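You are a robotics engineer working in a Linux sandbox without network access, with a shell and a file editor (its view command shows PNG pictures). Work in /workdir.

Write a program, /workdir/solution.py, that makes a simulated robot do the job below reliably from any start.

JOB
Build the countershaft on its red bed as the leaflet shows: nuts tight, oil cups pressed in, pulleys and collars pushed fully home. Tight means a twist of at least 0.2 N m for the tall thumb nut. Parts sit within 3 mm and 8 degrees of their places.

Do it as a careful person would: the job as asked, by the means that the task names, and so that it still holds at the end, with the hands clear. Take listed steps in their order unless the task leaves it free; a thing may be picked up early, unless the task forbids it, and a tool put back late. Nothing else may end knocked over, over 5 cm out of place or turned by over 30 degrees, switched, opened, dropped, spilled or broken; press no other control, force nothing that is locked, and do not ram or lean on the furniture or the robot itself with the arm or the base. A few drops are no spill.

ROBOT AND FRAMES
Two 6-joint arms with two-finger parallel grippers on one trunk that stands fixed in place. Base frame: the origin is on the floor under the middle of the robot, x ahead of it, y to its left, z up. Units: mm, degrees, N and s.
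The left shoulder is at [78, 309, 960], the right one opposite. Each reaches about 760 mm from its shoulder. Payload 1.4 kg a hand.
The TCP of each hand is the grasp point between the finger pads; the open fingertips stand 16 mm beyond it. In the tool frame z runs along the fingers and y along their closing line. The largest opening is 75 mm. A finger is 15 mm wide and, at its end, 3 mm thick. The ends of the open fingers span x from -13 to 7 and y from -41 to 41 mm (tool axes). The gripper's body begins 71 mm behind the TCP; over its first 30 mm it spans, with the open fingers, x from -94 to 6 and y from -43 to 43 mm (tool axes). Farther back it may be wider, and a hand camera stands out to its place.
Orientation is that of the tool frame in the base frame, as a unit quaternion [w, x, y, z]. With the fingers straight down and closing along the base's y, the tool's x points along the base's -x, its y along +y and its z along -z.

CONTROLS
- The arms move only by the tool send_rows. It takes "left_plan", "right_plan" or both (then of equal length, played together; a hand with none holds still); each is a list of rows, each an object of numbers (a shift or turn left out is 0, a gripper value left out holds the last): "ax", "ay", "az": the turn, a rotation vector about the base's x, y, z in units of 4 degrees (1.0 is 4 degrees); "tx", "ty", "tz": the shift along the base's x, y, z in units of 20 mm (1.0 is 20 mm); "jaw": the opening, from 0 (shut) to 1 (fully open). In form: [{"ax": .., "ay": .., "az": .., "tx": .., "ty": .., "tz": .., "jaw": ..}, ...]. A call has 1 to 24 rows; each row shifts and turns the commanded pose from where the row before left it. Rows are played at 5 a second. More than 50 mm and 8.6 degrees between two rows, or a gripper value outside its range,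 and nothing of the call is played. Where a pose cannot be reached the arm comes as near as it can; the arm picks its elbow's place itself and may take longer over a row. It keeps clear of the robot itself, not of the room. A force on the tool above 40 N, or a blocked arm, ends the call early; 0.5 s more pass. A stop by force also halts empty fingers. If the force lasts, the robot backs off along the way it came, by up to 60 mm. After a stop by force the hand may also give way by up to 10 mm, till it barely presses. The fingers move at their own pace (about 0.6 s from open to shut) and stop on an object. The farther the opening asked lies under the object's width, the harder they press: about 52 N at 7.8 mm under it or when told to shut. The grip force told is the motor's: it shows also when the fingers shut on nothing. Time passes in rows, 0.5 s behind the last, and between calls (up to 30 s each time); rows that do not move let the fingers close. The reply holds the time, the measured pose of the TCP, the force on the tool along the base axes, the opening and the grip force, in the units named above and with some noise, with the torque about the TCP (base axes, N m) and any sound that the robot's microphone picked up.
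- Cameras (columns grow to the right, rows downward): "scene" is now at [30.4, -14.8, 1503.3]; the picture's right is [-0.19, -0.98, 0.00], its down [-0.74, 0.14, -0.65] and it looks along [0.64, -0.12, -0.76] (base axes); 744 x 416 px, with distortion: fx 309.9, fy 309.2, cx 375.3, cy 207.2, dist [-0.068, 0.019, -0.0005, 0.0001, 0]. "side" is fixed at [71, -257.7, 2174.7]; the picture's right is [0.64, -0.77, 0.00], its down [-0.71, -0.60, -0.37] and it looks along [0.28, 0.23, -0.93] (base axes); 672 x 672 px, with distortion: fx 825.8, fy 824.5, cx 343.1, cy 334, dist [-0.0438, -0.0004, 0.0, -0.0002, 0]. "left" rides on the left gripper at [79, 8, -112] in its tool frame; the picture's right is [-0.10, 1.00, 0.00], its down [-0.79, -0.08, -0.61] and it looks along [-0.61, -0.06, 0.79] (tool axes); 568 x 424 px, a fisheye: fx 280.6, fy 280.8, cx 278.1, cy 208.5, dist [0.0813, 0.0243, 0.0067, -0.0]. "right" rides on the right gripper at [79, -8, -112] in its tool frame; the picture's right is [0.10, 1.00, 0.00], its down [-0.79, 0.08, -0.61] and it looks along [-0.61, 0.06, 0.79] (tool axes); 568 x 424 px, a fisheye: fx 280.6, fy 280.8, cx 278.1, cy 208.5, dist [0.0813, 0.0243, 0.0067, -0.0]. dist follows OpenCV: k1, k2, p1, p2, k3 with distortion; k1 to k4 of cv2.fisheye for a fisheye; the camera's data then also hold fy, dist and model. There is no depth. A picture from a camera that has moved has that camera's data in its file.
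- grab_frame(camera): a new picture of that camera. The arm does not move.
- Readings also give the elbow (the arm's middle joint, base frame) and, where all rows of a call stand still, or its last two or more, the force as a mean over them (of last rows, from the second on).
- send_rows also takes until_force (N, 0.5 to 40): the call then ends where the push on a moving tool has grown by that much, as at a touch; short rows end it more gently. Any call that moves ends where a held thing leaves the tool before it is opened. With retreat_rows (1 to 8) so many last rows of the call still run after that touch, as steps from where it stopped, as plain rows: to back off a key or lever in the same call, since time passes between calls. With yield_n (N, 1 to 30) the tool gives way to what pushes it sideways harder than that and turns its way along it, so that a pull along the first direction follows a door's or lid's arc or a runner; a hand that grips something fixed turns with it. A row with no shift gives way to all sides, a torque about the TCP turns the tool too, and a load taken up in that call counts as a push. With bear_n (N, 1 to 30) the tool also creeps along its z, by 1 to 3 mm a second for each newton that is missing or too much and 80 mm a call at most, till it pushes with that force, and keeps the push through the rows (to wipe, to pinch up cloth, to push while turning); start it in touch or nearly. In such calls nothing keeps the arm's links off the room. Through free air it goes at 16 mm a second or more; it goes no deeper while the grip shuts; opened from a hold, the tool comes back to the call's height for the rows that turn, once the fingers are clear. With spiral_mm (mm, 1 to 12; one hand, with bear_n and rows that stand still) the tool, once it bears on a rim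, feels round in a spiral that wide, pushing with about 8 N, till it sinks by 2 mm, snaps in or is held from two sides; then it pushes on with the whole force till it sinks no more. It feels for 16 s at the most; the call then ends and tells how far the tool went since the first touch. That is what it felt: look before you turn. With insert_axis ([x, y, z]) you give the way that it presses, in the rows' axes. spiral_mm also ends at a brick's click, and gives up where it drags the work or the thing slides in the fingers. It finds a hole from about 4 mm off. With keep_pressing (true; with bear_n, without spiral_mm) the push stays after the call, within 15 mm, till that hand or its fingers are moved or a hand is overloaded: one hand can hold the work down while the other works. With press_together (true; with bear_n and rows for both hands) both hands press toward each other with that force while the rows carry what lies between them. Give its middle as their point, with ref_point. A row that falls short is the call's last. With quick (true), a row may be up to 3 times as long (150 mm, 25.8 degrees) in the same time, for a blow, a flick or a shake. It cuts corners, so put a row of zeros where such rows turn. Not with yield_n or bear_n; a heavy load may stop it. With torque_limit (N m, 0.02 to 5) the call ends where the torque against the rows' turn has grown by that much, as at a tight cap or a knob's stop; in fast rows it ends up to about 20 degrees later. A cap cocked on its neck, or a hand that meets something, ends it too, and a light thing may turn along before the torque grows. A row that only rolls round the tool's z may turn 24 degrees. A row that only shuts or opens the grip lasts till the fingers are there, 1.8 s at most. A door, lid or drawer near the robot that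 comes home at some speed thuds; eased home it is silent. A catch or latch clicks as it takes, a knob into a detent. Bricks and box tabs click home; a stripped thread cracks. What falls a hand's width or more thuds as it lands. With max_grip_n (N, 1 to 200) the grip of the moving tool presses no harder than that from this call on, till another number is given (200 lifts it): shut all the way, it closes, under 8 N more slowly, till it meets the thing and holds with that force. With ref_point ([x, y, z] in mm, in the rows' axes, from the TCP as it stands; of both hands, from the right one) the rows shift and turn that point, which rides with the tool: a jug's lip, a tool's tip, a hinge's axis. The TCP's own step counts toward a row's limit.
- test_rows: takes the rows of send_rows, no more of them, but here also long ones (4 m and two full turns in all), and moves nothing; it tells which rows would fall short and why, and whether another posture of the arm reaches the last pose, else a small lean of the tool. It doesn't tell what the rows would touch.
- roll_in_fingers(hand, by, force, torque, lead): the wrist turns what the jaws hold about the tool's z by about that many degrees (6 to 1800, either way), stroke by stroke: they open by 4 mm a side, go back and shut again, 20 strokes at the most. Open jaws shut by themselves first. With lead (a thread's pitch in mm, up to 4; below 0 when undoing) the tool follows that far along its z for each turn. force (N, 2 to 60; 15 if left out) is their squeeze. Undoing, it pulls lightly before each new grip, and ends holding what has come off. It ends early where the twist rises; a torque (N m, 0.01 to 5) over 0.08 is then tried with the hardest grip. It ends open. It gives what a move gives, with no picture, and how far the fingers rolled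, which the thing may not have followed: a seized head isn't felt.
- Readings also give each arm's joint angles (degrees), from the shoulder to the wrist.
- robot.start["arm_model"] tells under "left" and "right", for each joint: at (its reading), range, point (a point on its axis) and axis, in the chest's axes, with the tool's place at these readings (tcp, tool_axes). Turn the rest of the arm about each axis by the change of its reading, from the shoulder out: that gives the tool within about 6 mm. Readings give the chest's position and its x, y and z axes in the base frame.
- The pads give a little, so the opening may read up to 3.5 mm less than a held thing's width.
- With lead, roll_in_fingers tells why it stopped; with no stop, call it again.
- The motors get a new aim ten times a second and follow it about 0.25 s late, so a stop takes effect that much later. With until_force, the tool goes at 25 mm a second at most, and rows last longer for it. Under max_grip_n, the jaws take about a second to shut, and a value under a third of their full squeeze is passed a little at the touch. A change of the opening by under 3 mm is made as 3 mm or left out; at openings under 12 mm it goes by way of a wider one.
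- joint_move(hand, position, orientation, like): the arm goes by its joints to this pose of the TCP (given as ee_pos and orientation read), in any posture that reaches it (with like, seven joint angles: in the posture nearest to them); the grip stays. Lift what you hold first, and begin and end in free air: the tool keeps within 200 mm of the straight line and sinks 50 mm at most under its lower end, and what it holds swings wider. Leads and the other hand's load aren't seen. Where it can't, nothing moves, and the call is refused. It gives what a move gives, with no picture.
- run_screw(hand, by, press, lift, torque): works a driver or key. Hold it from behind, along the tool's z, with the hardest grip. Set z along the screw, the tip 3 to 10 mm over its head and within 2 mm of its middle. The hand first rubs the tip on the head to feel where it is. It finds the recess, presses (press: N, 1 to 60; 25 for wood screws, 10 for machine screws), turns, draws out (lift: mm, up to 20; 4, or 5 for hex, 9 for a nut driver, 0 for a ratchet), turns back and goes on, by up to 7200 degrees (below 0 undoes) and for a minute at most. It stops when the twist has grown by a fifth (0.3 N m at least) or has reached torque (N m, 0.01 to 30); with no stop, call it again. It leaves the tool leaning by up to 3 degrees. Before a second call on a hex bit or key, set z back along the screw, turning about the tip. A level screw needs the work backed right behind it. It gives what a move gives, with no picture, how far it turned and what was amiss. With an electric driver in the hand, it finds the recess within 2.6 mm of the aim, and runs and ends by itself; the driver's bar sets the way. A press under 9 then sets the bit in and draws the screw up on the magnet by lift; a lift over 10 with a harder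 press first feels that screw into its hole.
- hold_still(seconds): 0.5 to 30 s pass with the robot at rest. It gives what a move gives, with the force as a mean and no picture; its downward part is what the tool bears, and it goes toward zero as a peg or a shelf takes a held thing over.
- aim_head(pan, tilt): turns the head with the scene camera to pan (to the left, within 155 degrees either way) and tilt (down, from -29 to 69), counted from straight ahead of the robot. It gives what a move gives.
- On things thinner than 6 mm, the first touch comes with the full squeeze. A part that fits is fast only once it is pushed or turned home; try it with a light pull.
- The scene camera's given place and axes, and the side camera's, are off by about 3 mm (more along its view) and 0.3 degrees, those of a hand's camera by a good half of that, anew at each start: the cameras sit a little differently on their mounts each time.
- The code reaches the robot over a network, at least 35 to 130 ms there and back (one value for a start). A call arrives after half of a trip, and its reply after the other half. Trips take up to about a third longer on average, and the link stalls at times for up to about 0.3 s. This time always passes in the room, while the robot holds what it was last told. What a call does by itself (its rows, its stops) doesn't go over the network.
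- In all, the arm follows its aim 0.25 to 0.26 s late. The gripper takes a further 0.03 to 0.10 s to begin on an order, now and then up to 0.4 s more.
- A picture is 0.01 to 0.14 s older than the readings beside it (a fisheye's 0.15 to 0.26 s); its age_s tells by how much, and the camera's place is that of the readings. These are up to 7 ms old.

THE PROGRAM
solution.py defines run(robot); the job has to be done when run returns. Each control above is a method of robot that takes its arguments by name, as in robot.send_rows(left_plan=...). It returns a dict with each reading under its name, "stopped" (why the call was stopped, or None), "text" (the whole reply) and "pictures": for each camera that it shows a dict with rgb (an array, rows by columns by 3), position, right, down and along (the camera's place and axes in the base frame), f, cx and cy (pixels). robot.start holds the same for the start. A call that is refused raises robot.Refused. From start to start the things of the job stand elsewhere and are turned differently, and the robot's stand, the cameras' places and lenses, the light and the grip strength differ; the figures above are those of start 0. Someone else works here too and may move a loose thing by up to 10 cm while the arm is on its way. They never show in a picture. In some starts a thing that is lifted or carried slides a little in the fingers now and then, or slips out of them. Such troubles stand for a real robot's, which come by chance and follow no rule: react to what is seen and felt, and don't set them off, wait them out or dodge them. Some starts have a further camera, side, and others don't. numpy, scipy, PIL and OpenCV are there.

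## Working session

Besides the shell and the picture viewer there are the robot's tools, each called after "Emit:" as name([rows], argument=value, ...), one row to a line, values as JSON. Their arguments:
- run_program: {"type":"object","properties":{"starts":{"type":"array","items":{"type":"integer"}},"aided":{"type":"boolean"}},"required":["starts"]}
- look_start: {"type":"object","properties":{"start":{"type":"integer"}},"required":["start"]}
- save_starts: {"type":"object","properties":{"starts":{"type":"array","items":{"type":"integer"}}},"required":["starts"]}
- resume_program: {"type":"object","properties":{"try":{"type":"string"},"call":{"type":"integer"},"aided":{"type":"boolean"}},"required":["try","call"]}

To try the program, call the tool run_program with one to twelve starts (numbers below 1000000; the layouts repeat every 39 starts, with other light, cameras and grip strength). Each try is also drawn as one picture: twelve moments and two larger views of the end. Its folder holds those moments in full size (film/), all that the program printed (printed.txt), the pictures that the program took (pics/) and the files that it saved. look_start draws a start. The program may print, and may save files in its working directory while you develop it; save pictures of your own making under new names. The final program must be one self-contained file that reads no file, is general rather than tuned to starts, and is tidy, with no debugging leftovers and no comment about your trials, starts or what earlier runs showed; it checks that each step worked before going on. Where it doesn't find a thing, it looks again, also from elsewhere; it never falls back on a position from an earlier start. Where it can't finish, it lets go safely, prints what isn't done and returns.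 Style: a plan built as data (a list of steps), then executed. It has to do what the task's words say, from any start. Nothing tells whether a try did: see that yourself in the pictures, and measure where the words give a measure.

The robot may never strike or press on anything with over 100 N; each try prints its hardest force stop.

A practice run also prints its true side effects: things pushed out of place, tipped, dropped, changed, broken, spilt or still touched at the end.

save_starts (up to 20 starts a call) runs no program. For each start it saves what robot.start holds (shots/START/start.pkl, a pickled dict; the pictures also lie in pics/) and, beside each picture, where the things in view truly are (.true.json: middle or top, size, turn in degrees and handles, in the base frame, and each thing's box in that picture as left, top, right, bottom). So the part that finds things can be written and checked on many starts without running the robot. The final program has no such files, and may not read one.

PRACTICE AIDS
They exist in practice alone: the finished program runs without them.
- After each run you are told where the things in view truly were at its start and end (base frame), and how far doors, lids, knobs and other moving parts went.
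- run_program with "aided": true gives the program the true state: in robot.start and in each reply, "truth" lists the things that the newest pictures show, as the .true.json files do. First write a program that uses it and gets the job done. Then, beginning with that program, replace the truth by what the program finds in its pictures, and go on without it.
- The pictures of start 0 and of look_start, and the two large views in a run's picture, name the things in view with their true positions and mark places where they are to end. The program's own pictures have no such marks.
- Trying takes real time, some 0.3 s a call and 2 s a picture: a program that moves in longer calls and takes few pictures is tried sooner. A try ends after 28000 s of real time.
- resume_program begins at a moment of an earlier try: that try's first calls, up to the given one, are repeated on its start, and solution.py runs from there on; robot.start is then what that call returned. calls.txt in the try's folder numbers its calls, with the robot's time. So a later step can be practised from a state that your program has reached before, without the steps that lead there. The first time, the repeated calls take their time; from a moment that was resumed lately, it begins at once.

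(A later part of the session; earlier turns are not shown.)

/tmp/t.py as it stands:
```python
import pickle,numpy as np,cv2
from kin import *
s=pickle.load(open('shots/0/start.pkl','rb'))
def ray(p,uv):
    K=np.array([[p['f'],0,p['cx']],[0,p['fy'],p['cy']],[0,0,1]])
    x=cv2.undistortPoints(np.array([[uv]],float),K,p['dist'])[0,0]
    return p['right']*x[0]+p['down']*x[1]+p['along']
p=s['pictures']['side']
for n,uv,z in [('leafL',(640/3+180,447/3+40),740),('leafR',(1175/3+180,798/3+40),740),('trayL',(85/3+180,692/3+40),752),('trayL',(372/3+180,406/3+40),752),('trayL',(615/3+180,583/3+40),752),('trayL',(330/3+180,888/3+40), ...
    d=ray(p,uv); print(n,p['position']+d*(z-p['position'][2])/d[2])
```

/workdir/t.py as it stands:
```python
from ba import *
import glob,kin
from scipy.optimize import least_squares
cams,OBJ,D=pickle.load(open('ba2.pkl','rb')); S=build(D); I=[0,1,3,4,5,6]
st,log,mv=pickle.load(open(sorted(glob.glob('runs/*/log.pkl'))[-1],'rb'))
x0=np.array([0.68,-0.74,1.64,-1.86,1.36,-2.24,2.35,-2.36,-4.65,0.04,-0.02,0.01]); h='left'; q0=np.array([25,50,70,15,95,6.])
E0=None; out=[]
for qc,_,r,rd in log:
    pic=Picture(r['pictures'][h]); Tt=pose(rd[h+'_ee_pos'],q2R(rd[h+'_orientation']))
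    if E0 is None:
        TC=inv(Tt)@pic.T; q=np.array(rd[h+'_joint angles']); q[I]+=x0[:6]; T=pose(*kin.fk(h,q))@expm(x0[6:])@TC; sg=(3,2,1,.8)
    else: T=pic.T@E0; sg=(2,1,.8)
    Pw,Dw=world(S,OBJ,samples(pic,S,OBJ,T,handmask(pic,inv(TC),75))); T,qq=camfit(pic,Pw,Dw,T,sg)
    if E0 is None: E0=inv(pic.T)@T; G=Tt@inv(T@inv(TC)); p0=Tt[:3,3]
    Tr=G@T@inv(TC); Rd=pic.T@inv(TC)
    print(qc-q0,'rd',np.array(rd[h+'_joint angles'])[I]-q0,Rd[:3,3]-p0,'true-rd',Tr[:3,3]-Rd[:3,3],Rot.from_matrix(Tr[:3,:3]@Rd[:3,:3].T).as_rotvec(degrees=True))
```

```bash
cd /workdir; python3 t.py | sed 's/  */ /g'
```

```text
[0. 0. 0. 0. 0. 0.] rd [-0.3 -0.3 -0.2 1. -0.4 0.4] [-0. -0.02 0. ] true-rd [ 0. 0.02 -0. ] [-0. 0. 0.]
[ 0.2 0.45 -0.38 0.3 0.25 0.25] rd [-0.2 -0.2 -0.2 0.5 -0.4 0.4] [ 1.3 -1.21 -0.3 ] true-rd [-0.31 0.17 0.35] [0.03 0.04 0.02]
[ 0.4 0.9 -0.75 0.6 0.5 0.5 ] rd [ 0. 0.3 -0.2 0.5 -0.2 0.4] [-0.33 -2.93 -5.34] true-rd [-0.24 -0.29 0.06] [ 0.05 0.01 -0.07]
[ 0.6 1.35 -1.12 0.9 0.75 0.75] rd [ 0.2 0.9 -1. 0.9 0.3 0.6] [ 0.54 -4.05 -7.1 ] true-rd [-0.29 -0.47 0.88] [ 0.01 -0.06 -0.1 ]
[ 0.8 1.8 -1.5 1.2 1. 1. ] rd [ 0.4 1. -1. 0.8 0.4 0.6] [-0.24 -5.46 -7.59] true-rd [-0.07 -0.28 0.15] [ 0.02 0.02 -0.09]
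[ 0.72 1.62 -1.35 1.08 0.9 0.9 ] rd [ 0.4 1. -1. 0.9 0.4 0.6] [-0.25 -5.36 -7.62] true-rd [-0.08 -0.41 0.17] [ 0.02 -0.01 -0.08]
[ 0.6 1.36 -1.13 0.9 0.75 0.75] rd [ 0.3 1. -1. 0.9 0.4 0.6] [-0.14 -5.27 -7.51] true-rd [-0.16 -0.49 0.06] [ 0.02 0. -0.07]
[ 0.49 1.09 -0.91 0.73 0.61 0.61] rd [ 0.3 1. -1. 0.7 0.3 0.6] [ 0.68 -5.18 -7.14] true-rd [-0.51 -0.77 0.05] [ 0.07 -0. -0.04]
[ 0.37 0.83 -0.69 0.55 0.46 0.46] rd [ 0.3 0.9 -1. 0.7 0.3 0.6] [ 0.91 -4.8 -7.01] true-rd [-0.74 -1.14 -0.08] [ 0.07 0.02 -0.09]
[ 0.25 0.57 -0.47 0.38 0.32 0.32] rd [ 0.2 0.9 -1. 0.8 0.3 0.5] [ 0.95 -4.09 -7.07] true-rd [-0.79 -1.9 -0.04] [ 0.05 -0. -0.12]
[ 0.14 0.3 -0.25 0.2 0.17 0.17] rd [ 0.1 0.9 -0.6 0.1 0.2 0.3] [ 2.05 -3.6 -7.04] true-rd [-1.09 -2.56 -0.48] [ 0.09 0.02 -0.21]
[ 0.02 0.04 -0.03 0.03 0.02 0.02] rd [ 0. 0.9 -0.7 0.1 0.2 0.3] [ 2.26 -3.24 -7.06] true-rd [-1.32 -2.74 -0.43] [ 0.05 0. -0.27]
[-0.1 -0.22 0.18 -0.15 -0.12 -0.12] rd [ 0. 0.9 -0.6 0. 0.2 0.2] [ 2.53 -3.21 -7.03] true-rd [-1.39 -2.25 -0.6 ] [-0.04 0.01 -0.41]
[-0.22 -0.48 0.4 -0.32 -0.27 -0.27] rd [ 0. 0.9 -0.6 0. 0.2 0.2] [ 2.53 -3.2 -6.94] true-rd [-1.5 -1.56 -0.8 ] [-0.15 0.01 -0.54]
[-0.33 -0.75 0.62 -0.5 -0.42 -0.42] rd [ 0. 0.9 -0.6 0. 0.1 0.1] [ 2.57 -3.02 -6.97] true-rd [-0.35 0.1 -1.05] [-0.45 0.34 -1.01]
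[-0.45 -1.01 0.84 -0.67 -0.56 -0.56] rd [-0.1 0.3 0.4 -0.5 -0.3 0.1] [ 1.34 -1.87 -6. ] true-rd [ 0.34 0.09 -1.07] [-0.39 0.61 -1.02]
[-0.57 -1.27 1.06 -0.85 -0.71 -0.71] rd [-0.2 0.2 0.4 -0.5 -0.3 -0.3] [ 1.71 -1.14 -5.62] true-rd [-1.33 -0.98 -0.9 ] [-0.29 0. -0.73]
[-0.68 -1.54 1.28 -1.02 -0.85 -0.85] rd [-0.3 0.2 0.3 -0.5 -0.4 -0.3] [ 1.91 -0.32 -5.34] true-rd [-2.6 -0.33 0.38] [ 0.08 0.14 -0.17]
[-0.8 -1.8 1.5 -1.2 -1. -1. ] rd [-0.5 -0.4 1. -1.2 -0.8 -0.5] [ 2.72 0.8 -2.47] true-rd [-2.6 -0.02 0.32] [ 0.08 0.13 -0.15]
[0. 0. 0. 0. 0. 0.] rd [-0.2 -0.2 0. 0. -0.4 0. ] [ 1.98 -1.7 0.17] true-rd [-1.22 1.45 0.68] [-0.42 -0.47 -0.73]
[0.3 0. 0. 0. 0. 0. ] rd [ 0.1 -0.3 0. 0. -0.1 0. ] [ 1.31 -3.67 0.39] true-rd [ 0.08 0.56 -0.16] [-0.17 0.11 -0.05]
[0.6 0. 0. 0. 0. 0. ] rd [ 0.2 -0.2 0. 0.2 -0.2 0. ] [ 0.07 -4.61 -0.09] true-rd [ 0.16 -0.12 0.13] [ 0.07 -0.03 0.05]
[0.9 0. 0. 0. 0. 0. ] rd [ 0.6 -0.3 0. 0.1 -0.1 0. ] [-1.33 -8.7 0.21] true-rd [0.01 0.28 0.01] [ 0.07 -0.02 0.02]
[1.2 0. 0. 0. 0. 0. ] rd [ 0.8 -0.3 0.1 0.1 -0.2 0. ] [ -2.68 -11.01 0.04] true-rd [ 0.2 -0.05 0.32] [ 0.05 -0.06 0.01]
[0.9 0. 0. 0. 0. 0. ] rd [ 0.7 -0.3 0. 0.1 -0.2 0. ] [ -2.34 -10.09 -0. ] true-rd [-0.15 -0.94 0.37] [ 0.08 -0.05 -0.04]
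[0.6 0. 0. 0. 0. 0. ] rd [ 0.5 -0.3 0.1 0.1 -0.2 0. ] [-1.43 -8.48 0.41] true-rd [-1.04 -2.39 -0.05] [ 0. -0.05 -0.32]
[0.3 0. 0. 0. 0. 0. ] rd [ 0.5 -0.3 0. 0.1 -0.1 0.1] [-1.16 -8.01 0.28] true-rd [-2.2 1.19 1.28] [-0.17 0.18 -0.41]
[0. 0. 0. 0. 0. 0.] rd [ 0.3 -0.2 0. 0.1 -0.2 0. ] [-0.12 -5.95 -0.2 ] true-rd [-1.65 1.27 0.85] [-0.23 0.01 -0.53]
[-0.3 0. 0. 0. 0. 0. ] rd [-0.1 -0.3 0. -0.1 -0.2 0. ] [ 2.17 -2.57 0.78] true-rd [-1.55 1.53 1.47] [ 0.01 0.73 -0.37]
[-0.6 0. 0. 0. 0. 0. ] rd [-0.4 -0.3 0. 0. -0.2 0. ] [3.09 0.02 0.39] true-rd [-2.48 0.78 1.19] [-0.08 0.14 -0.37]
[-0.9 0. 0. 0. 0. 0. ] rd [-0.6 -0.2 0. 0. -0.2 0. ] [4.32 2.86 0.26] true-rd [-2.01 1.19 0.67] [-0.17 0.09 -0.51]
[-1.2 0. 0. 0. 0. 0. ] rd [-1. -0.2 0. 0. -0.2 0. ] [5.71 6.38 0.17] true-rd [-1.8 1.96 0.38] [-0.2 0.04 -0.58]
[0. 0. 0. 0. 0. 0.] rd [-0.6 -0.3 0. 0. -0.2 0.1] [3.89 2.06 0.69] true-rd [ 0.17 0.79 -0.54] [ 0.12 -0.02 0.14]
[0. 0.65 0. 0. 0. 0. ] rd [-0.3 -0.1 0. 0. -0.1 0. ] [ 2.33 -0.48 -0.71] true-rd [ 0.06 -0.11 0.19] [ 0.02 -0.03 0.02]
[0. 1.3 0. 0. 0. 0. ] rd [-0.2 0.3 0. 0.1 -0.1 0.1] [ 1.22 -0.07 -5.52] true-rd [ 0.06 -0.23 -0.07] [ 0.05 0.01 -0.01]
[0. 1.95 0. 0. 0. 0. ] rd [-0.2 1.4 0. 0.1 -0.1 0.1] [ -0.42 0.63 -16.48] true-rd [-0.27 -0.54 1.41] [-0.02 -0.11 -0.04]
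[0. 2.6 0. 0. 0. 0. ] rd [-0.2 2. 0. 0.1 -0.1 0.1] [ -1.77 1.6 -22.84] true-rd [-0.4 -1.24 0.38] [-0.01 -0. -0.09]
[0. 1.95 0. 0. 0. 0. ] rd [-0.2 2. 0. 0.1 -0.1 0.1] [ -1.68 1.67 -22.74] true-rd [-0.6 -1.43 -0.13] [ 0.05 0.03 -0.09]
[0. 1.3 0. 0. 0. 0. ] rd [-0.2 2. -0.1 0.3 -0.1 0.1] [ -1.83 0.93 -22.16] true-rd [-0.55 -0.88 -0.5 ] [ 0.02 -0. -0.08]
[0. 0.65 0. 0. 0. 0. ] rd [-0.2 1.9 -0.1 0. -0.2 0.1] [ -0.91 0.77 -20.93] true-rd [-1.49 -0.7 -1.6 ] [ 0.22 0.26 -0.09]
[0. 0. 0. 0. 0. 0.] rd [-0.3 1.5 -0.1 -0.2 -0.2 0. ] [ 0.66 0.2 -16.21] true-rd [-1.36 -0.69 -1.89] [ 0.23 0.31 -0.01]
[ 0. -0.65 0. 0. 0. 0. ] rd [-0.3 1. -0.1 -0.1 -0.2 0.1] [ 1.16 0. -11.56] true-rd [-0.77 -0.74 -1.31] [ 0.14 0.1 -0.06]
[ 0. -1.3 0. 0. 0. 0. ] rd [-0.2 0.2 -0.1 0.1 -0.1 0.1] [ 1.89 -0.68 -3.93] true-rd [-0.62 -0.11 -2.3 ] [ 0.17 0.21 -0.01]
[ 0. -1.95 0. 0. 0. 0. ] rd [-0.2 -0.6 0. 0. -0.1 0.1] [ 3.07 -1.24 4.06] true-rd [-0.03 0.07 -0.68] [0.11 0.01 0.04]
[ 0. -2.6 0. 0. 0. 0. ] rd [-0.2 -1.5 0. -0.1 -0.1 0.1] [ 4.74 -1.98 13.3 ] true-rd [-0.68 1.05 -0.11] [-0.32 -0.41 -0.17]
[0. 0. 0. 0. 0. 0.] rd [-0.3 -1.2 -0.1 -0.1 -0.2 0. ] [ 4.64 -1.61 10.49] true-rd [-0.01 0.16 0.37] [ 0.06 -0.04 0.13]
[0. 0. 0.65 0. 0. 0. ] rd [-0.2 -0.9 0.2 -0.2 -0.1 0. ] [ 3.45 -1.35 6.06] true-rd [0.12 0.12 0.22] [ 0.03 -0.04 0.04]
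[0. 0. 1.3 0. 0. 0. ] rd [-0.2 -0.7 0.6 -0.2 -0.1 0. ] [ 1.12 -0.07 1.8 ] true-rd [ 0.12 -0.39 -0.03] [ 0.05 -0.06 0.03]
[0. 0. 1.95 0. 0. 0. ] rd [-0.3 -0.4 1.1 -0.1 -0.1 0. ] [-1.82 1.47 -5.36] true-rd [ 0.09 -0.9 1. ] [-0.06 -0.16 -0.04]
[0. 0. 2.6 0. 0. 0. ] rd [-0.2 -0.4 1.6 0.1 -0.1 0. ] [-4.6 2.22 -9.14] true-rd [-0.08 -0.57 0.19] [ 0.04 -0.05 -0.04]
[0. 0. 1.95 0. 0. 0. ] rd [-0.2 -0.4 1.9 -0.2 -0.1 0. ] [ -4.69 2.08 -10.12] true-rd [-0.03 -0.44 0.74] [ 0.05 -0.02 -0.03]
[0. 0. 1.3 0. 0. 0. ] rd [-0.2 -0.4 1.7 0. -0.1 0. ] [-4.82 2.45 -9.83] true-rd [-0.52 -0.52 -0.14] [ 0.05 0.03 -0.05]
[0. 0. 0.65 0. 0. 0. ] rd [-0.2 -0.4 1. 0.2 -0.1 0. ] [-2.29 0.93 -5.57] true-rd [-1.02 0.2 -1.2 ] [ 0.14 0.18 -0.03]
[0. 0. 0. 0. 0. 0.] rd [-0.2 -0.4 0.3 0.2 -0.1 0. ] [ 0.58 -0.17 -1.14] true-rd [-0.11 -0.18 -0.24] [ 0.07 0.04 -0.02]
[ 0. 0. -0.65 0. 0. 0. ] rd [-0.2 -0.4 -0.3 0.2 -0.1 0. ] [ 2.97 -1.46 2.5 ] true-rd [-0.04 0.19 -0.08] [0.08 0.02 0.02]
[ 0. 0. -1.3 0. 0. 0. ] rd [-0.2 -0.4 -1.2 0.5 -0.1 0. ] [ 5.66 -3.06 8.24] true-rd [-0.83 0.77 -2.18] [0.19 0.25 0.03]
[ 0. 0. -1.95 0. 0. 0. ] rd [-0.2 -0.3 -1.8 0.5 -0.1 0.1] [ 8.36 -4.2 12.25] true-rd [-0.33 0.74 -1.2 ] [0.15 0.18 0.06]
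[ 0. 0. -2.6 0. 0. 0. ] rd [-0.2 -0.3 -2. 0.1 -0.1 0. ] [10.75 -5.07 14.16] true-rd [-0.95 0.9 -1.04] [0.21 0.3 0.06]
[0. 0. 0. 0. 0. 0.] rd [-0.2 -0.3 -0.5 -0.1 -0.1 0. ] [ 4.59 -2.57 4.89] true-rd [ 1.24 0.44 -1.17] [-0.06 0.1 0.39]
[0. 0. 0. 0.5 0. 0. ] rd [-0.2 -0.2 -0.6 0.7 -0.1 0. ] [ 2.44 -1.53 2.52] true-rd [-0.69 0.81 0.09] [-0.55 0.17 0.08]
[0. 0. 0. 1. 0. 0.] rd [-0.2 -0.3 -0.5 0.6 -0.1 0. ] [ 2.44 -1.41 2.53] true-rd [ 0.08 -0.07 0.14] [ 0.02 -0.03 0.02]
[0. 0. 0. 1.5 0. 0. ] rd [-0.2 -0.3 -0.5 1.2 -0.1 0. ] [ 0.75 -0.5 1.61] true-rd [ 0.01 -0.3 -0.24] [ 0.05 -0.02 -0.02]
[0. 0. 0. 2. 0. 0.] rd [-0.2 -0.3 -0.5 1.5 -0.1 0. ] [-0.39 -0.04 0.44] true-rd [ 0. -0.26 -0.02] [ 0.03 -0.02 -0.03]
[0. 0. 0. 1.5 0. 0. ] rd [-0.2 -0.3 -0.4 1.4 -0.2 0. ] [-0.05 -0.17 0.6 ] true-rd [-1.14 0.22 -0.82] [ 0.22 0.28 -0.05]
[0. 0. 0. 1. 0. 0.] rd [-0.2 -0.3 -0.4 1.4 -0.1 0. ] [-0.39 -0.04 -0.32] true-rd [-0.13 -0.24 0.29] [ 0.06 -0.02 -0.04]
[0. 0. 0. 0.5 0. 0. ] rd [-0.2 -0.3 -0.4 1.1 -0.1 0. ] [ 0.71 -0.44 0.6 ] true-rd [-0.25 -0.25 0.08] [ 0.08 -0.04 -0.01]
[0. 0. 0. 0. 0. 0.] rd [-0.2 -0.3 -0.4 0.8 -0.1 0. ] [ 1.75 -0.84 1.41] true-rd [-0.64 -0.09 -0.29] [ 0.11 0.09 -0.02]
[ 0. 0. 0. -0.5 0. 0. ] rd [-0.3 -0.2 -0.4 0. -0.2 0. ] [ 4.14 -1.5 2.97] true-rd [-0.28 -0.58 0.23] [ 0.08 -0.05 -0. ]
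[ 0. 0. 0. -1. 0. 0.] rd [-0.2 -0.3 -0.4 -0.1 -0.1 0. ] [ 4.39 -1.96 3.68] true-rd [-0.01 -0.37 -0.12] [ 0.08 -0.03 0.02]
[ 0. 0. 0. -1.5 0. 0. ] rd [-0.2 -0.3 -0.3 -0.9 -0.1 0. ] [ 6.5 -3.19 4.86] true-rd [-0.05 0.07 -0.02] [ 0.05 -0.04 0.06]
[ 0. 0. 0. -2. 0. 0.] rd [-0.2 -0.3 -0.2 -1.8 -0.1 0. ] [ 8.75 -4.2 6.74] true-rd [ 0.04 0.06 -0.25] [0.11 0.02 0.1 ]
[0. 0. 0. 0. 0. 0.] rd [-0.2 -0.3 0.1 -0.4 -0.1 0. ] [ 3.29 -1.55 0.85] true-rd [ 1.46 -0.95 1.33] [-0.2 -0.53 0.04]
```

```bash
cd /workdir && ls -la && cat explib.py && cat geo.py && cat models.py
```

```text
total 132
drwxr-xr-x  7 agent agent  4096 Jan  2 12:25 .
drwxr-xr-x 22 root  root   4096 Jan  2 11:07 ..
-rw-r--r--  1 agent agent  4882 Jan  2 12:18 ba.py
-rw-r--r--  1 agent agent 11798 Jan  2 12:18 ba0.pkl
-rw-r--r--  1 agent agent 13250 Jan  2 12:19 ba1.pkl
-rw-r--r--  1 agent agent 16107 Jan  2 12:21 ba2.pkl
-rw-r--r--  1 agent agent  4139 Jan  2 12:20 ba2.py
-rw-r--r--  1 agent agent  1443 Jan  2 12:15 crop.py
-rw-r--r--  1 agent agent  1975 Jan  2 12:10 explib.py
-rw-r--r--  1 agent agent  7437 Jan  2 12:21 geo.py
-rw-r--r--  1 agent agent  1427 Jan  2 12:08 kin.py
-rw-r--r--  1 agent agent  3467 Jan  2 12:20 models.py
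-rw-r--r--  1 agent agent   567 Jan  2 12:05 mont.py
drwxr-xr-x  2 agent agent  4096 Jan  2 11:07 pics
-rwxr-xr-x  1 agent agent    55 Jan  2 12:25 rr.sh
drwxr-xr-x  9 agent agent  4096 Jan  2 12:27 runs
drwxr-xr-x 42 agent agent  4096 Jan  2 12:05 shots
-rw-r--r--  1 agent agent  2990 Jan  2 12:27 solution.py
drwxr-xr-x  3 agent agent  4096 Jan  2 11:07 start0
-rw-r--r--  1 agent agent  1018 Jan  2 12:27 t.py
drwxr-xr-x  2 agent agent  4096 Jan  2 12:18 v
-rw-r--r--  1 agent agent   477 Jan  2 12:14 vw.py
import numpy as np, pickle, json
from scipy.spatial.transform import Rotation as Rot
DOWN=np.diag([-1.,1,-1])
def rz(d): return Rot.from_euler('z',d,degrees=True).as_matrix()
def ry(d): return Rot.from_euler('y',d,degrees=True).as_matrix()
def rx(d): return Rot.from_euler('x',d,degrees=True).as_matrix()
def q2R(q): return Rot.from_quat([q[1],q[2],q[3],q[0]]).as_matrix()
def ori(tilt,yaw=0,roll=0): return rz(yaw)@ry(-tilt)@DOWN@rz(roll)
class X:
    def __init__(s,robot):
        s.r=robot; s.last=robot.start; s.log=[]; s.moves=[]
        s.cmd={h:s.pose(h) for h in('left','right')}
    def pose(s,h): return np.array(s.last[h+'_ee_pos'],float),q2R(s.last[h+'_orientation'])
    def go(s,h,p,R,jaw=None,step=40,still=1,test=True,quiet=False,**kw):
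        p0,R0=s.cmd[h]; d=np.array(p,float)-p0; w=Rot.from_matrix(R@R0.T).as_rotvec(degrees=True)
        n=max(1,int(np.ceil(max(np.linalg.norm(d)/step,np.linalg.norm(w)/7))))
        row=dict(tx=d[0]/n/20,ty=d[1]/n/20,tz=d[2]/n/20,ax=w[0]/n/4,ay=w[1]/n/4,az=w[2]/n/4)
        if jaw is not None: row['jaw']=jaw
        rows=[row]*n+[{}]*still
        if test:
            t=s.r.test_rows(**{h+'_plan':rows[:24]})['text']
            if 'short' in t: print('SKIP',h,p,t[:200]); return None
        while rows:
            s.last=s.r.send_rows(**{h+'_plan':rows[:24]},**kw); rows=rows[24:]
        s.cmd[h]=(np.array(p,float),R)
        q,Q=s.pose(h)
        s.moves.append((h,np.array(p,float),R,{k:v for k,v in s.last.items() if k not in('pictures',)}))
        if not quiet: print(h,'go',np.round(p,1),'err',np.round(q-p,1),np.round(Rot.from_matrix(Q@R.T).as_rotvec(degrees=True),1),'F',s.last[h+'_force'],s.last['stopped'],'t',s.last['clock'])
        return s.last
    def snap(s,cam,tag=''):
        r=s.r.grab_frame(camera=cam); s.log.append((tag,cam,r,{k:v for k,v in s.last.items() if k not in('pictures','truth')})); return r
    def save(s):
        pickle.dump((s.r.start,s.log,s.moves),open('log.pkl','wb'))
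import numpy as np, cv2
from scipy.spatial.transform import Rotation as Rot

import os
GAMMA=float(os.environ.get('GAMMA',2.2))
def pose(p=(0,0,0),R=None):
    T=np.eye(4); T[:3,3]=p
    if R is not None: T[:3,:3]=R
    return T
def inv(T): return pose(-T[:3,:3].T@T[:3,3],T[:3,:3].T)
def apply(T,P): return np.asarray(P,float)@T[:3,:3].T+T[:3,3]
def expm(x): return pose(x[:3],cv2.Rodrigues(np.radians(np.asarray(x[3:],float)))[0])
def logm(T): return np.r_[T[:3,3],Rot.from_matrix(T[:3,:3]).as_rotvec(degrees=True)]
def arc(r,a0,a1,n,c=(0,0)):
    a=np.radians(np.linspace(a0,a1,n)); return np.c_[c[0]+r*np.cos(a),c[1]+r*np.sin(a)]
def circle(r,c=(0,0),n=40): return arc(r*1.0015,0,360,n+1,c)[:-1]
def rect(a0,a1,b0,b1): return np.array([[a0,b0],[a1,b0],[a1,b1],[a0,b1]],float)

class Slab:
    """An outline with holes, drawn out along y or z."""
    def __init__(s,axis,lo,hi,outline,*holes,top=None,rims=(1,1),drawn=True,luma=1.):
        s.luma=luma
        s.order=[0,1,2] if axis=='z' else [0,2,1]
        s.lo,s.hi,s.rims,s.drawn=lo,hi,rims,drawn
        s.loops=[]; s.tops=[]
        for k,l in enumerate((outline,)+holes):
            l=np.asarray(l,float); t=l if top is None or k else np.asarray(top,float)
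            n=np.roll(l,-1,0); ccw=(l[:,0]*n[:,1]-l[:,1]*n[:,0]).sum()>0
            if ccw!=(k==0): l,t=l[::-1],t[::-1]
            s.loops.append(l); s.tops.append(t)
    def verts(s):
        return np.vstack([np.c_[np.vstack([l,t]),np.repeat([s.lo,s.hi],len(l))][:,s.order] for l,t in zip(s.loops,s.tops)])
    def prepare(s):
        A=[];B=[]
        for l,t in zip(s.loops,s.tops):
            l=(l+t)/2 if abs(s.hi-s.lo)>2.5 else min(l,t,key=lambda a:np.ptp(a[:,0]))
            e=np.roll(l,-1,0)-l; e/=np.linalg.norm(e,axis=1)[:,None]; n=np.c_[e[:,1],-e[:,0]]; m=n+np.roll(n,1,0)
            l=l-0.15*m/np.maximum((m*n).sum(1),.3)[:,None]
            A.append(l);B.append(np.roll(l,-1,0))
        s.A=np.vstack(A); s.E=np.vstack(B)-s.A; s.box=s.A.min(0),s.A.max(0)
    def blocks(s,C,P):
        C=C[s.order]; D=P[:,s.order]-C; D=np.where(np.abs(D)<1e-9,1e-9,D)
        a=(np.r_[s.box[0],s.lo+.12]-C)/D; b=(np.r_[s.box[1],s.hi-.12]-C)/D
        out=np.zeros(len(P),bool)
        i=np.nonzero(np.maximum(np.minimum(a,b).max(1),0)<np.minimum(np.maximum(a,b).min(1),1))[0]
        if len(i):
            t0=np.maximum(np.minimum(a,b)[i,2],0)[:,None]; t1=np.minimum(np.maximum(a,b)[i,2],1)[:,None]
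            d=D[i,:2]; w=s.A-C[:2]; den=d[:,:1]*s.E[:,1]-d[:,1:]*s.E[:,0]; den=np.where(np.abs(den)<1e-12,1e-12,den)
            t=(w[:,0]*s.E[:,1]-w[:,1]*s.E[:,0])/den; u=(w[:,0]*d[:,1:]-w[:,1]*d[:,:1])/den
            hit=(u>=0)&(u<1)&(t>t0)
            out[i]=(hit&(t<t1)).any(1)|(hit.sum(1)%2==1)
        return out

def lathe(axis,profile,bore=None,c=(0,0),luma=1.):
    out=[]
    for (h0,r0),(h1,r1) in zip(profile,profile[1:]):
        if h1-h0>1e-6:
            holes=[circle(bore,c)] if bore else []
            out.append(Slab(axis,h0,h1,circle(r0,c),*holes,top=circle(r1,c),luma=luma))
    return out

class Shape:
    def __init__(s,slabs,light=False):
        s.slabs=slabs; s.V=np.vstack([b.verts() for b in slabs])
        if light: return
        s.luma=np.concatenate([np.full(len(b.verts()),b.luma) for b in slabs])
        fixed=[];smooth=[];k=0
        for b in slabs:
            b.prepare()
            for j,l in enumerate(b.loops):
                n=len(l); i=np.arange(n); nx=(i+1)%n; pv=(i-1)%n
                e=l[nx]-l; e/=np.linalg.norm(e,axis=1)[:,None]; soft=(e*e[pv]).sum(1)>.95
                if b.drawn:
                    for end in (0,1):
                        inner=j>0 and any(o is not b and len(o.loops)>1 and o.order==b.order and abs((o.lo if end else o.hi)-(b.hi if end else b.lo))<1e-6 for o in slabs)
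                        if b.rims[end] and not inner: fixed+=list(zip(k+end*n+i,k+end*n+nx))
                    fixed+=list(zip(k+i[~soft],k+n+i[~soft]))
                    if j==0: smooth+=list(zip(k+i[soft],k+n+i[soft],k+pv[soft],k+nx[soft]))
                k+=2*n
        seen={}
        for a,b in fixed: seen.setdefault(tuple(np.round((s.V[a]+s.V[b])*10).astype(int)),(a,b))
        s.fixed=np.array(list(seen.values()),int).reshape(-1,2); s.smooth=np.array(smooth,int).reshape(-1,4)
        s.centre=(s.V.min(0)+s.V.max(0))/2; s.radius=np.linalg.norm(s.V-s.centre,axis=1).max()
    def edges(s,C):
        a,b,p,n=(s.V[s.smooth[:,k]] for k in range(4)); m=np.cross(b-a,C-a)
        rim=((p-a)*m).sum(1)*((n-a)*m).sum(1)>0
        return np.vstack([s.fixed,s.smooth[rim,:2]])
    def blocks(s,C,P):
        D=P-C; t=np.clip(D@(s.centre-C)/(D*D).sum(1),0,1)
        i=np.nonzero(np.linalg.norm(C+t[:,None]*D-s.centre,axis=1)<s.radius)[0]; out=np.zeros(len(P),bool)
        if len(i):
            for b in s.slabs: out[i]|=b.blocks(C,P[i])
        return out

class Picture:
    def __init__(s,p):
        s.p=p; s.T=pose(p['position'],np.c_[p['right'],p['down'],p['along']])
        s.f=np.array([p['f'],p.get('fy',p['f'])]); s.c=np.array([p['cx'],p['cy']]); s.k=np.r_[p.get('dist',[]),np.zeros(5)]
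        s.fish=p.get('model')=='fisheye'; s.im=cv2.GaussianBlur(128*(p['rgb'].astype(np.float32)/128)**GAMMA,(0,0),.6); s.size=np.array(s.im.shape[1::-1])
    def project(s,P):
        k=s.k
        if s.fish:
            r=np.hypot(P[:,0],P[:,1])+1e-9; t=np.minimum(np.arctan2(r,P[:,2]),1.4); q=t*t
            return P[:,:2]*(t*(1+q*(k[0]+q*(k[1]+q*(k[2]+q*k[3]))))/r)[:,None]*s.f+s.c
        x,y=(P[:,:2]/np.maximum(P[:,2:],1)).T; q=np.minimum(x*x+y*y,3); g=1+q*(k[0]+q*(k[1]+q*k[4]))
        return np.c_[x*g+2*k[2]*x*y+k[3]*(q+2*x*x),y*g+k[2]*(q+2*y*y)+2*k[3]*x*y]*s.f+s.c
    def read(s,uv,im=None):
        uv=uv.astype(np.float32); return cv2.remap(s.im if im is None else im,uv[...,0],uv[...,1],cv2.INTER_LINEAR,borderMode=cv2.BORDER_REPLICATE)
    def inside(s,uv,m=3): return ((uv>m)&(uv<s.size-1-m)).all(1)
    def steps(s,uv,n,reach,luma=1.,keep=4):
        """Colour steps across each sample: their offsets and strengths."""
        o=np.arange(-reach-1,reach+1.01,.5); t=np.c_[-n[:,1],n[:,0]]; line=uv[:,None]+o[None,:,None]*n[:,None]
        prof=sum(s.read(line+a*t[:,None]) for a in(-1.2,0,1.2))/3
        d=prof[:,2:]-prof[:,:-2]; level=np.linalg.norm(prof,axis=2).mean(1)[:,None]+10
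        g=np.sqrt((np.cross(d,prof[:,1:-1])**2).sum(2)*(2/level)**2+(d*d).sum(2)*np.reshape(luma,(-1,1))**2)*(200/level)**(1-1/GAMMA); l,m,r=g[:,:-2],g[:,1:-1],g[:,2:]
        peak=np.where((m>l)&(m>=r),m,0); off=o[2:-2]+.25*np.clip((l-r)/np.minimum(l-2*m+r,-1e-6),-1,1)
        i=np.argsort(-peak,1)[:,:keep]; peak=np.take_along_axis(peak,i,1)
        return np.take_along_axis(off,i,1),peak**2/(peak**2+64)

def outline(pic,shape,T,gap=3.):
    """Samples on the edges of a shape whose pose in the camera is T."""
    E=shape.edges(inv(T)[:3,3]); V=apply(T,shape.V); uv=pic.project(V)
    L=np.linalg.norm(uv[E[:,0]]-uv[E[:,1]],axis=1); L[(V[E[:,0],2]<5)&(V[E[:,1],2]<5)]=0; end=np.cumsum(L)
    at=np.arange(gap/2,end[-1],gap); k=np.searchsorted(end,at)
    return E[k],1-(end[k]-at)/L[k]
def points(V,E,t): return V[E[:,0]]+t[:,None]*(V[E[:,1]]-V[E[:,0]])
def normals(pic,P,D):
    uv=pic.project(P); t=pic.project(P+.1*D/np.linalg.norm(D,axis=1)[:,None])-uv; t/=np.linalg.norm(t,axis=1)[:,None]+1e-12
    return uv,np.c_[-t[:,1],t[:,0]]
def lumas(shape,E): return np.where(np.abs(E[:,0]-E[:,1])>1,shape.luma[E[:,0]],np.maximum(shape.luma[E[:,0]],.5))
from geo import *
D0=dict(bx=55,by=85,bh=12,py=55,pw=14,pb=46,pt=41,ph=66,seat=14,sx=30,sr=4,sh=92,sc=.7,
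 cl=41,cw=14,ce=10,c0=20,c1=13,ch=26,cs=14,cx=30,chr=4.7,cor=3,
 hl=17.5,hf=14.5,hF=17.5,hR=14,hr=10,
 al=124,am=37,aj=73,aM=12,aJ=10,aE=8,ac=.8,
 nR=12.3,nr=7,nh=29,nk=16,nb=4.3,
 oh=31,oR=8.5,or_=7.5,ol=27,ob=13,ox=5.5,oy=10,os=3,
 spR=13,spw=5,spb=8.2,coR=15,cow=6,cob=8.2,vR=29,vw=10,vf=7.5,vr=19,vg=3,vb=8.2,fR=27,fw=15,ff=12.5,fr=23,fb=8.2,
 tx=139,ty=104,th=12,rx=25,ry=100,rh=8)
D0.update(kr=8.3,kh=9,ka=11,kb=18,kw=11,kz=13,qa=8,qb=18,qc=50,qd=64,qz=19)
for n,v in dict(spacer=(10,16,7,4.5,5.6,9.6,7,5),collar=(11,17,8,4.5,6.6,10.6,7,5),vee=(15,21,12,4.5,10.6,14.6,7,5),flanged=(15,21,17,4.5,15.6,19.6,7,5)).items():
    for i,a in enumerate(v): D0['k'+n+str(i)]=a
def build(D,light=False,only=None):
    g=type('D',(),D); S={}
    ped=np.vstack([[(-g.pb,g.bh),(g.pb,g.bh),(g.pt,g.ph)],arc(g.seat,0,-180,17,(0,g.ph)),[(-g.pt,g.ph)]])
    def bed():
        b=[Slab('z',0,g.bh,rect(-g.bx,g.bx,-g.by,g.by))]
        for y in(-g.py,g.py):
            b.append(Slab('y',y-g.pw,y+g.pw,ped))
            for x in(-g.sx,g.sx): b+=lathe('z',[(g.ph,g.sr),(g.sh-g.sc,g.sr)],c=(x,y),luma=.12)+[Slab('z',g.sh-g.sc,g.sh,circle(g.sr-g.sc,(x,y)),rims=(0,1))]; b[-2].rims=(1,0)
        return b
    S['bed']=bed
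    def cap():
        o=np.vstack([[(g.cl,0),(g.cl,g.ce),(g.c0,g.ce),(g.c1,g.ch),(-g.c1,g.ch),(-g.c0,g.ce),(-g.cl,g.ce),(-g.cl,0)],arc(g.cs,180,0,17)])
        return [Slab('y',-g.cw,g.cw,o)]+[Slab('z',z-.01,z,circle(r,(x,0)),rims=(0,1)) for x,z,r in((g.cx,g.ce,g.chr),(-g.cx,g.ce,g.chr),(0,g.ch,g.cor))]
    S['cap']=cap
    def shell(s):
        half=lambda R:np.vstack([arc(R,0,180*s,19),arc(g.hr,180*s,0,19)])
        return [Slab('y',-g.hl,-g.hf,half(g.hF),rims=(1,0)),Slab('y',-g.hf,g.hf,half(g.hR),rims=(0,0),luma=.5),Slab('y',g.hf,g.hl,half(g.hF),rims=(0,1))]+[Slab('y',y-.005,y+.005,np.vstack([arc(g.hF,0,180*s,19),arc(g.hR,180*s,0,19)]),rims=(1,0)) for y in(-g.hf,g.hf)]
    S['lower']=lambda:shell(-1); S['upper']=lambda:shell(1)
    def sym(p): return [(-h,r) for h,r in p[::-1]]+p
    S['shaft']=lambda:lathe('y',sym([(g.am,g.aM),(g.am,g.aJ),(g.aj,g.aJ),(g.aj,g.aE),(g.al,g.aE)]),luma=.15)
    S['nut']=lambda:lathe('z',[(0,g.nr),(g.nk,g.nr),(g.nk,g.nR),(g.nh,g.nR)],g.nb)
    S['cup']=lambda:lathe('z',[(0,g.os),(g.ob-3,g.os),(g.ob-3,g.ox),(g.ob,g.ox),(g.ob,g.or_),(g.ol,g.or_),(g.ol,g.oR),(g.oh,g.oR)],luma=.3)
    S['spacer']=lambda:lathe('y',sym([(g.spw,g.spR)]),g.spb)
    S['collar']=lambda:lathe('y',sym([(g.cow,g.coR)]),g.cob)
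    S['vee']=lambda:lathe('y',sym([(g.vg,g.vr),(g.vf,g.vR),(g.vw,g.vR)]),g.vb)
    S['flanged']=lambda:lathe('y',sym([(g.ff,g.fr),(g.ff,g.fR),(g.fw,g.fR)]),g.fb)
    S['tray']=lambda:[Slab('z',0,g.th,rect(-g.tx,g.tx,-g.ty,g.ty))]
    S['rest']=lambda:[Slab('z',0,g.rh,rect(-g.rx,g.rx,-g.ry,g.ry))]
    def box(x0,x1,y0,y1,z1): return Slab('z',0,z1,rect(x0,x1,y0,y1))
    def cradle(a,b,w,h,c,d,l,k): return [box(s*a,s*b,-w,w,h) for s in(-1,1)]+[box(-l,l,s*c,s*d,k) for s in(-1,1)]
    for n in 'spacer','collar','vee','flanged':
        S['k'+n]=lambda n=n:cradle(*[D['k'+n+str(i)] for i in range(8)])
    S['kcup']=lambda:lathe('z',[(0,g.kr),(g.kh,g.kr)])
    S['klower']=lambda:[box(s*g.ka,s*g.kb,-g.kw,g.kw,g.kz) for s in(-1,1)]
    S['kshaft']=lambda:[box(s*g.qa,s*g.qb,t*g.qc,t*g.qd,g.qz) for s in(-1,1) for t in(-1,1)]
    return {k:Shape(v(),light) for k,v in S.items() if only is None or k in only}
```

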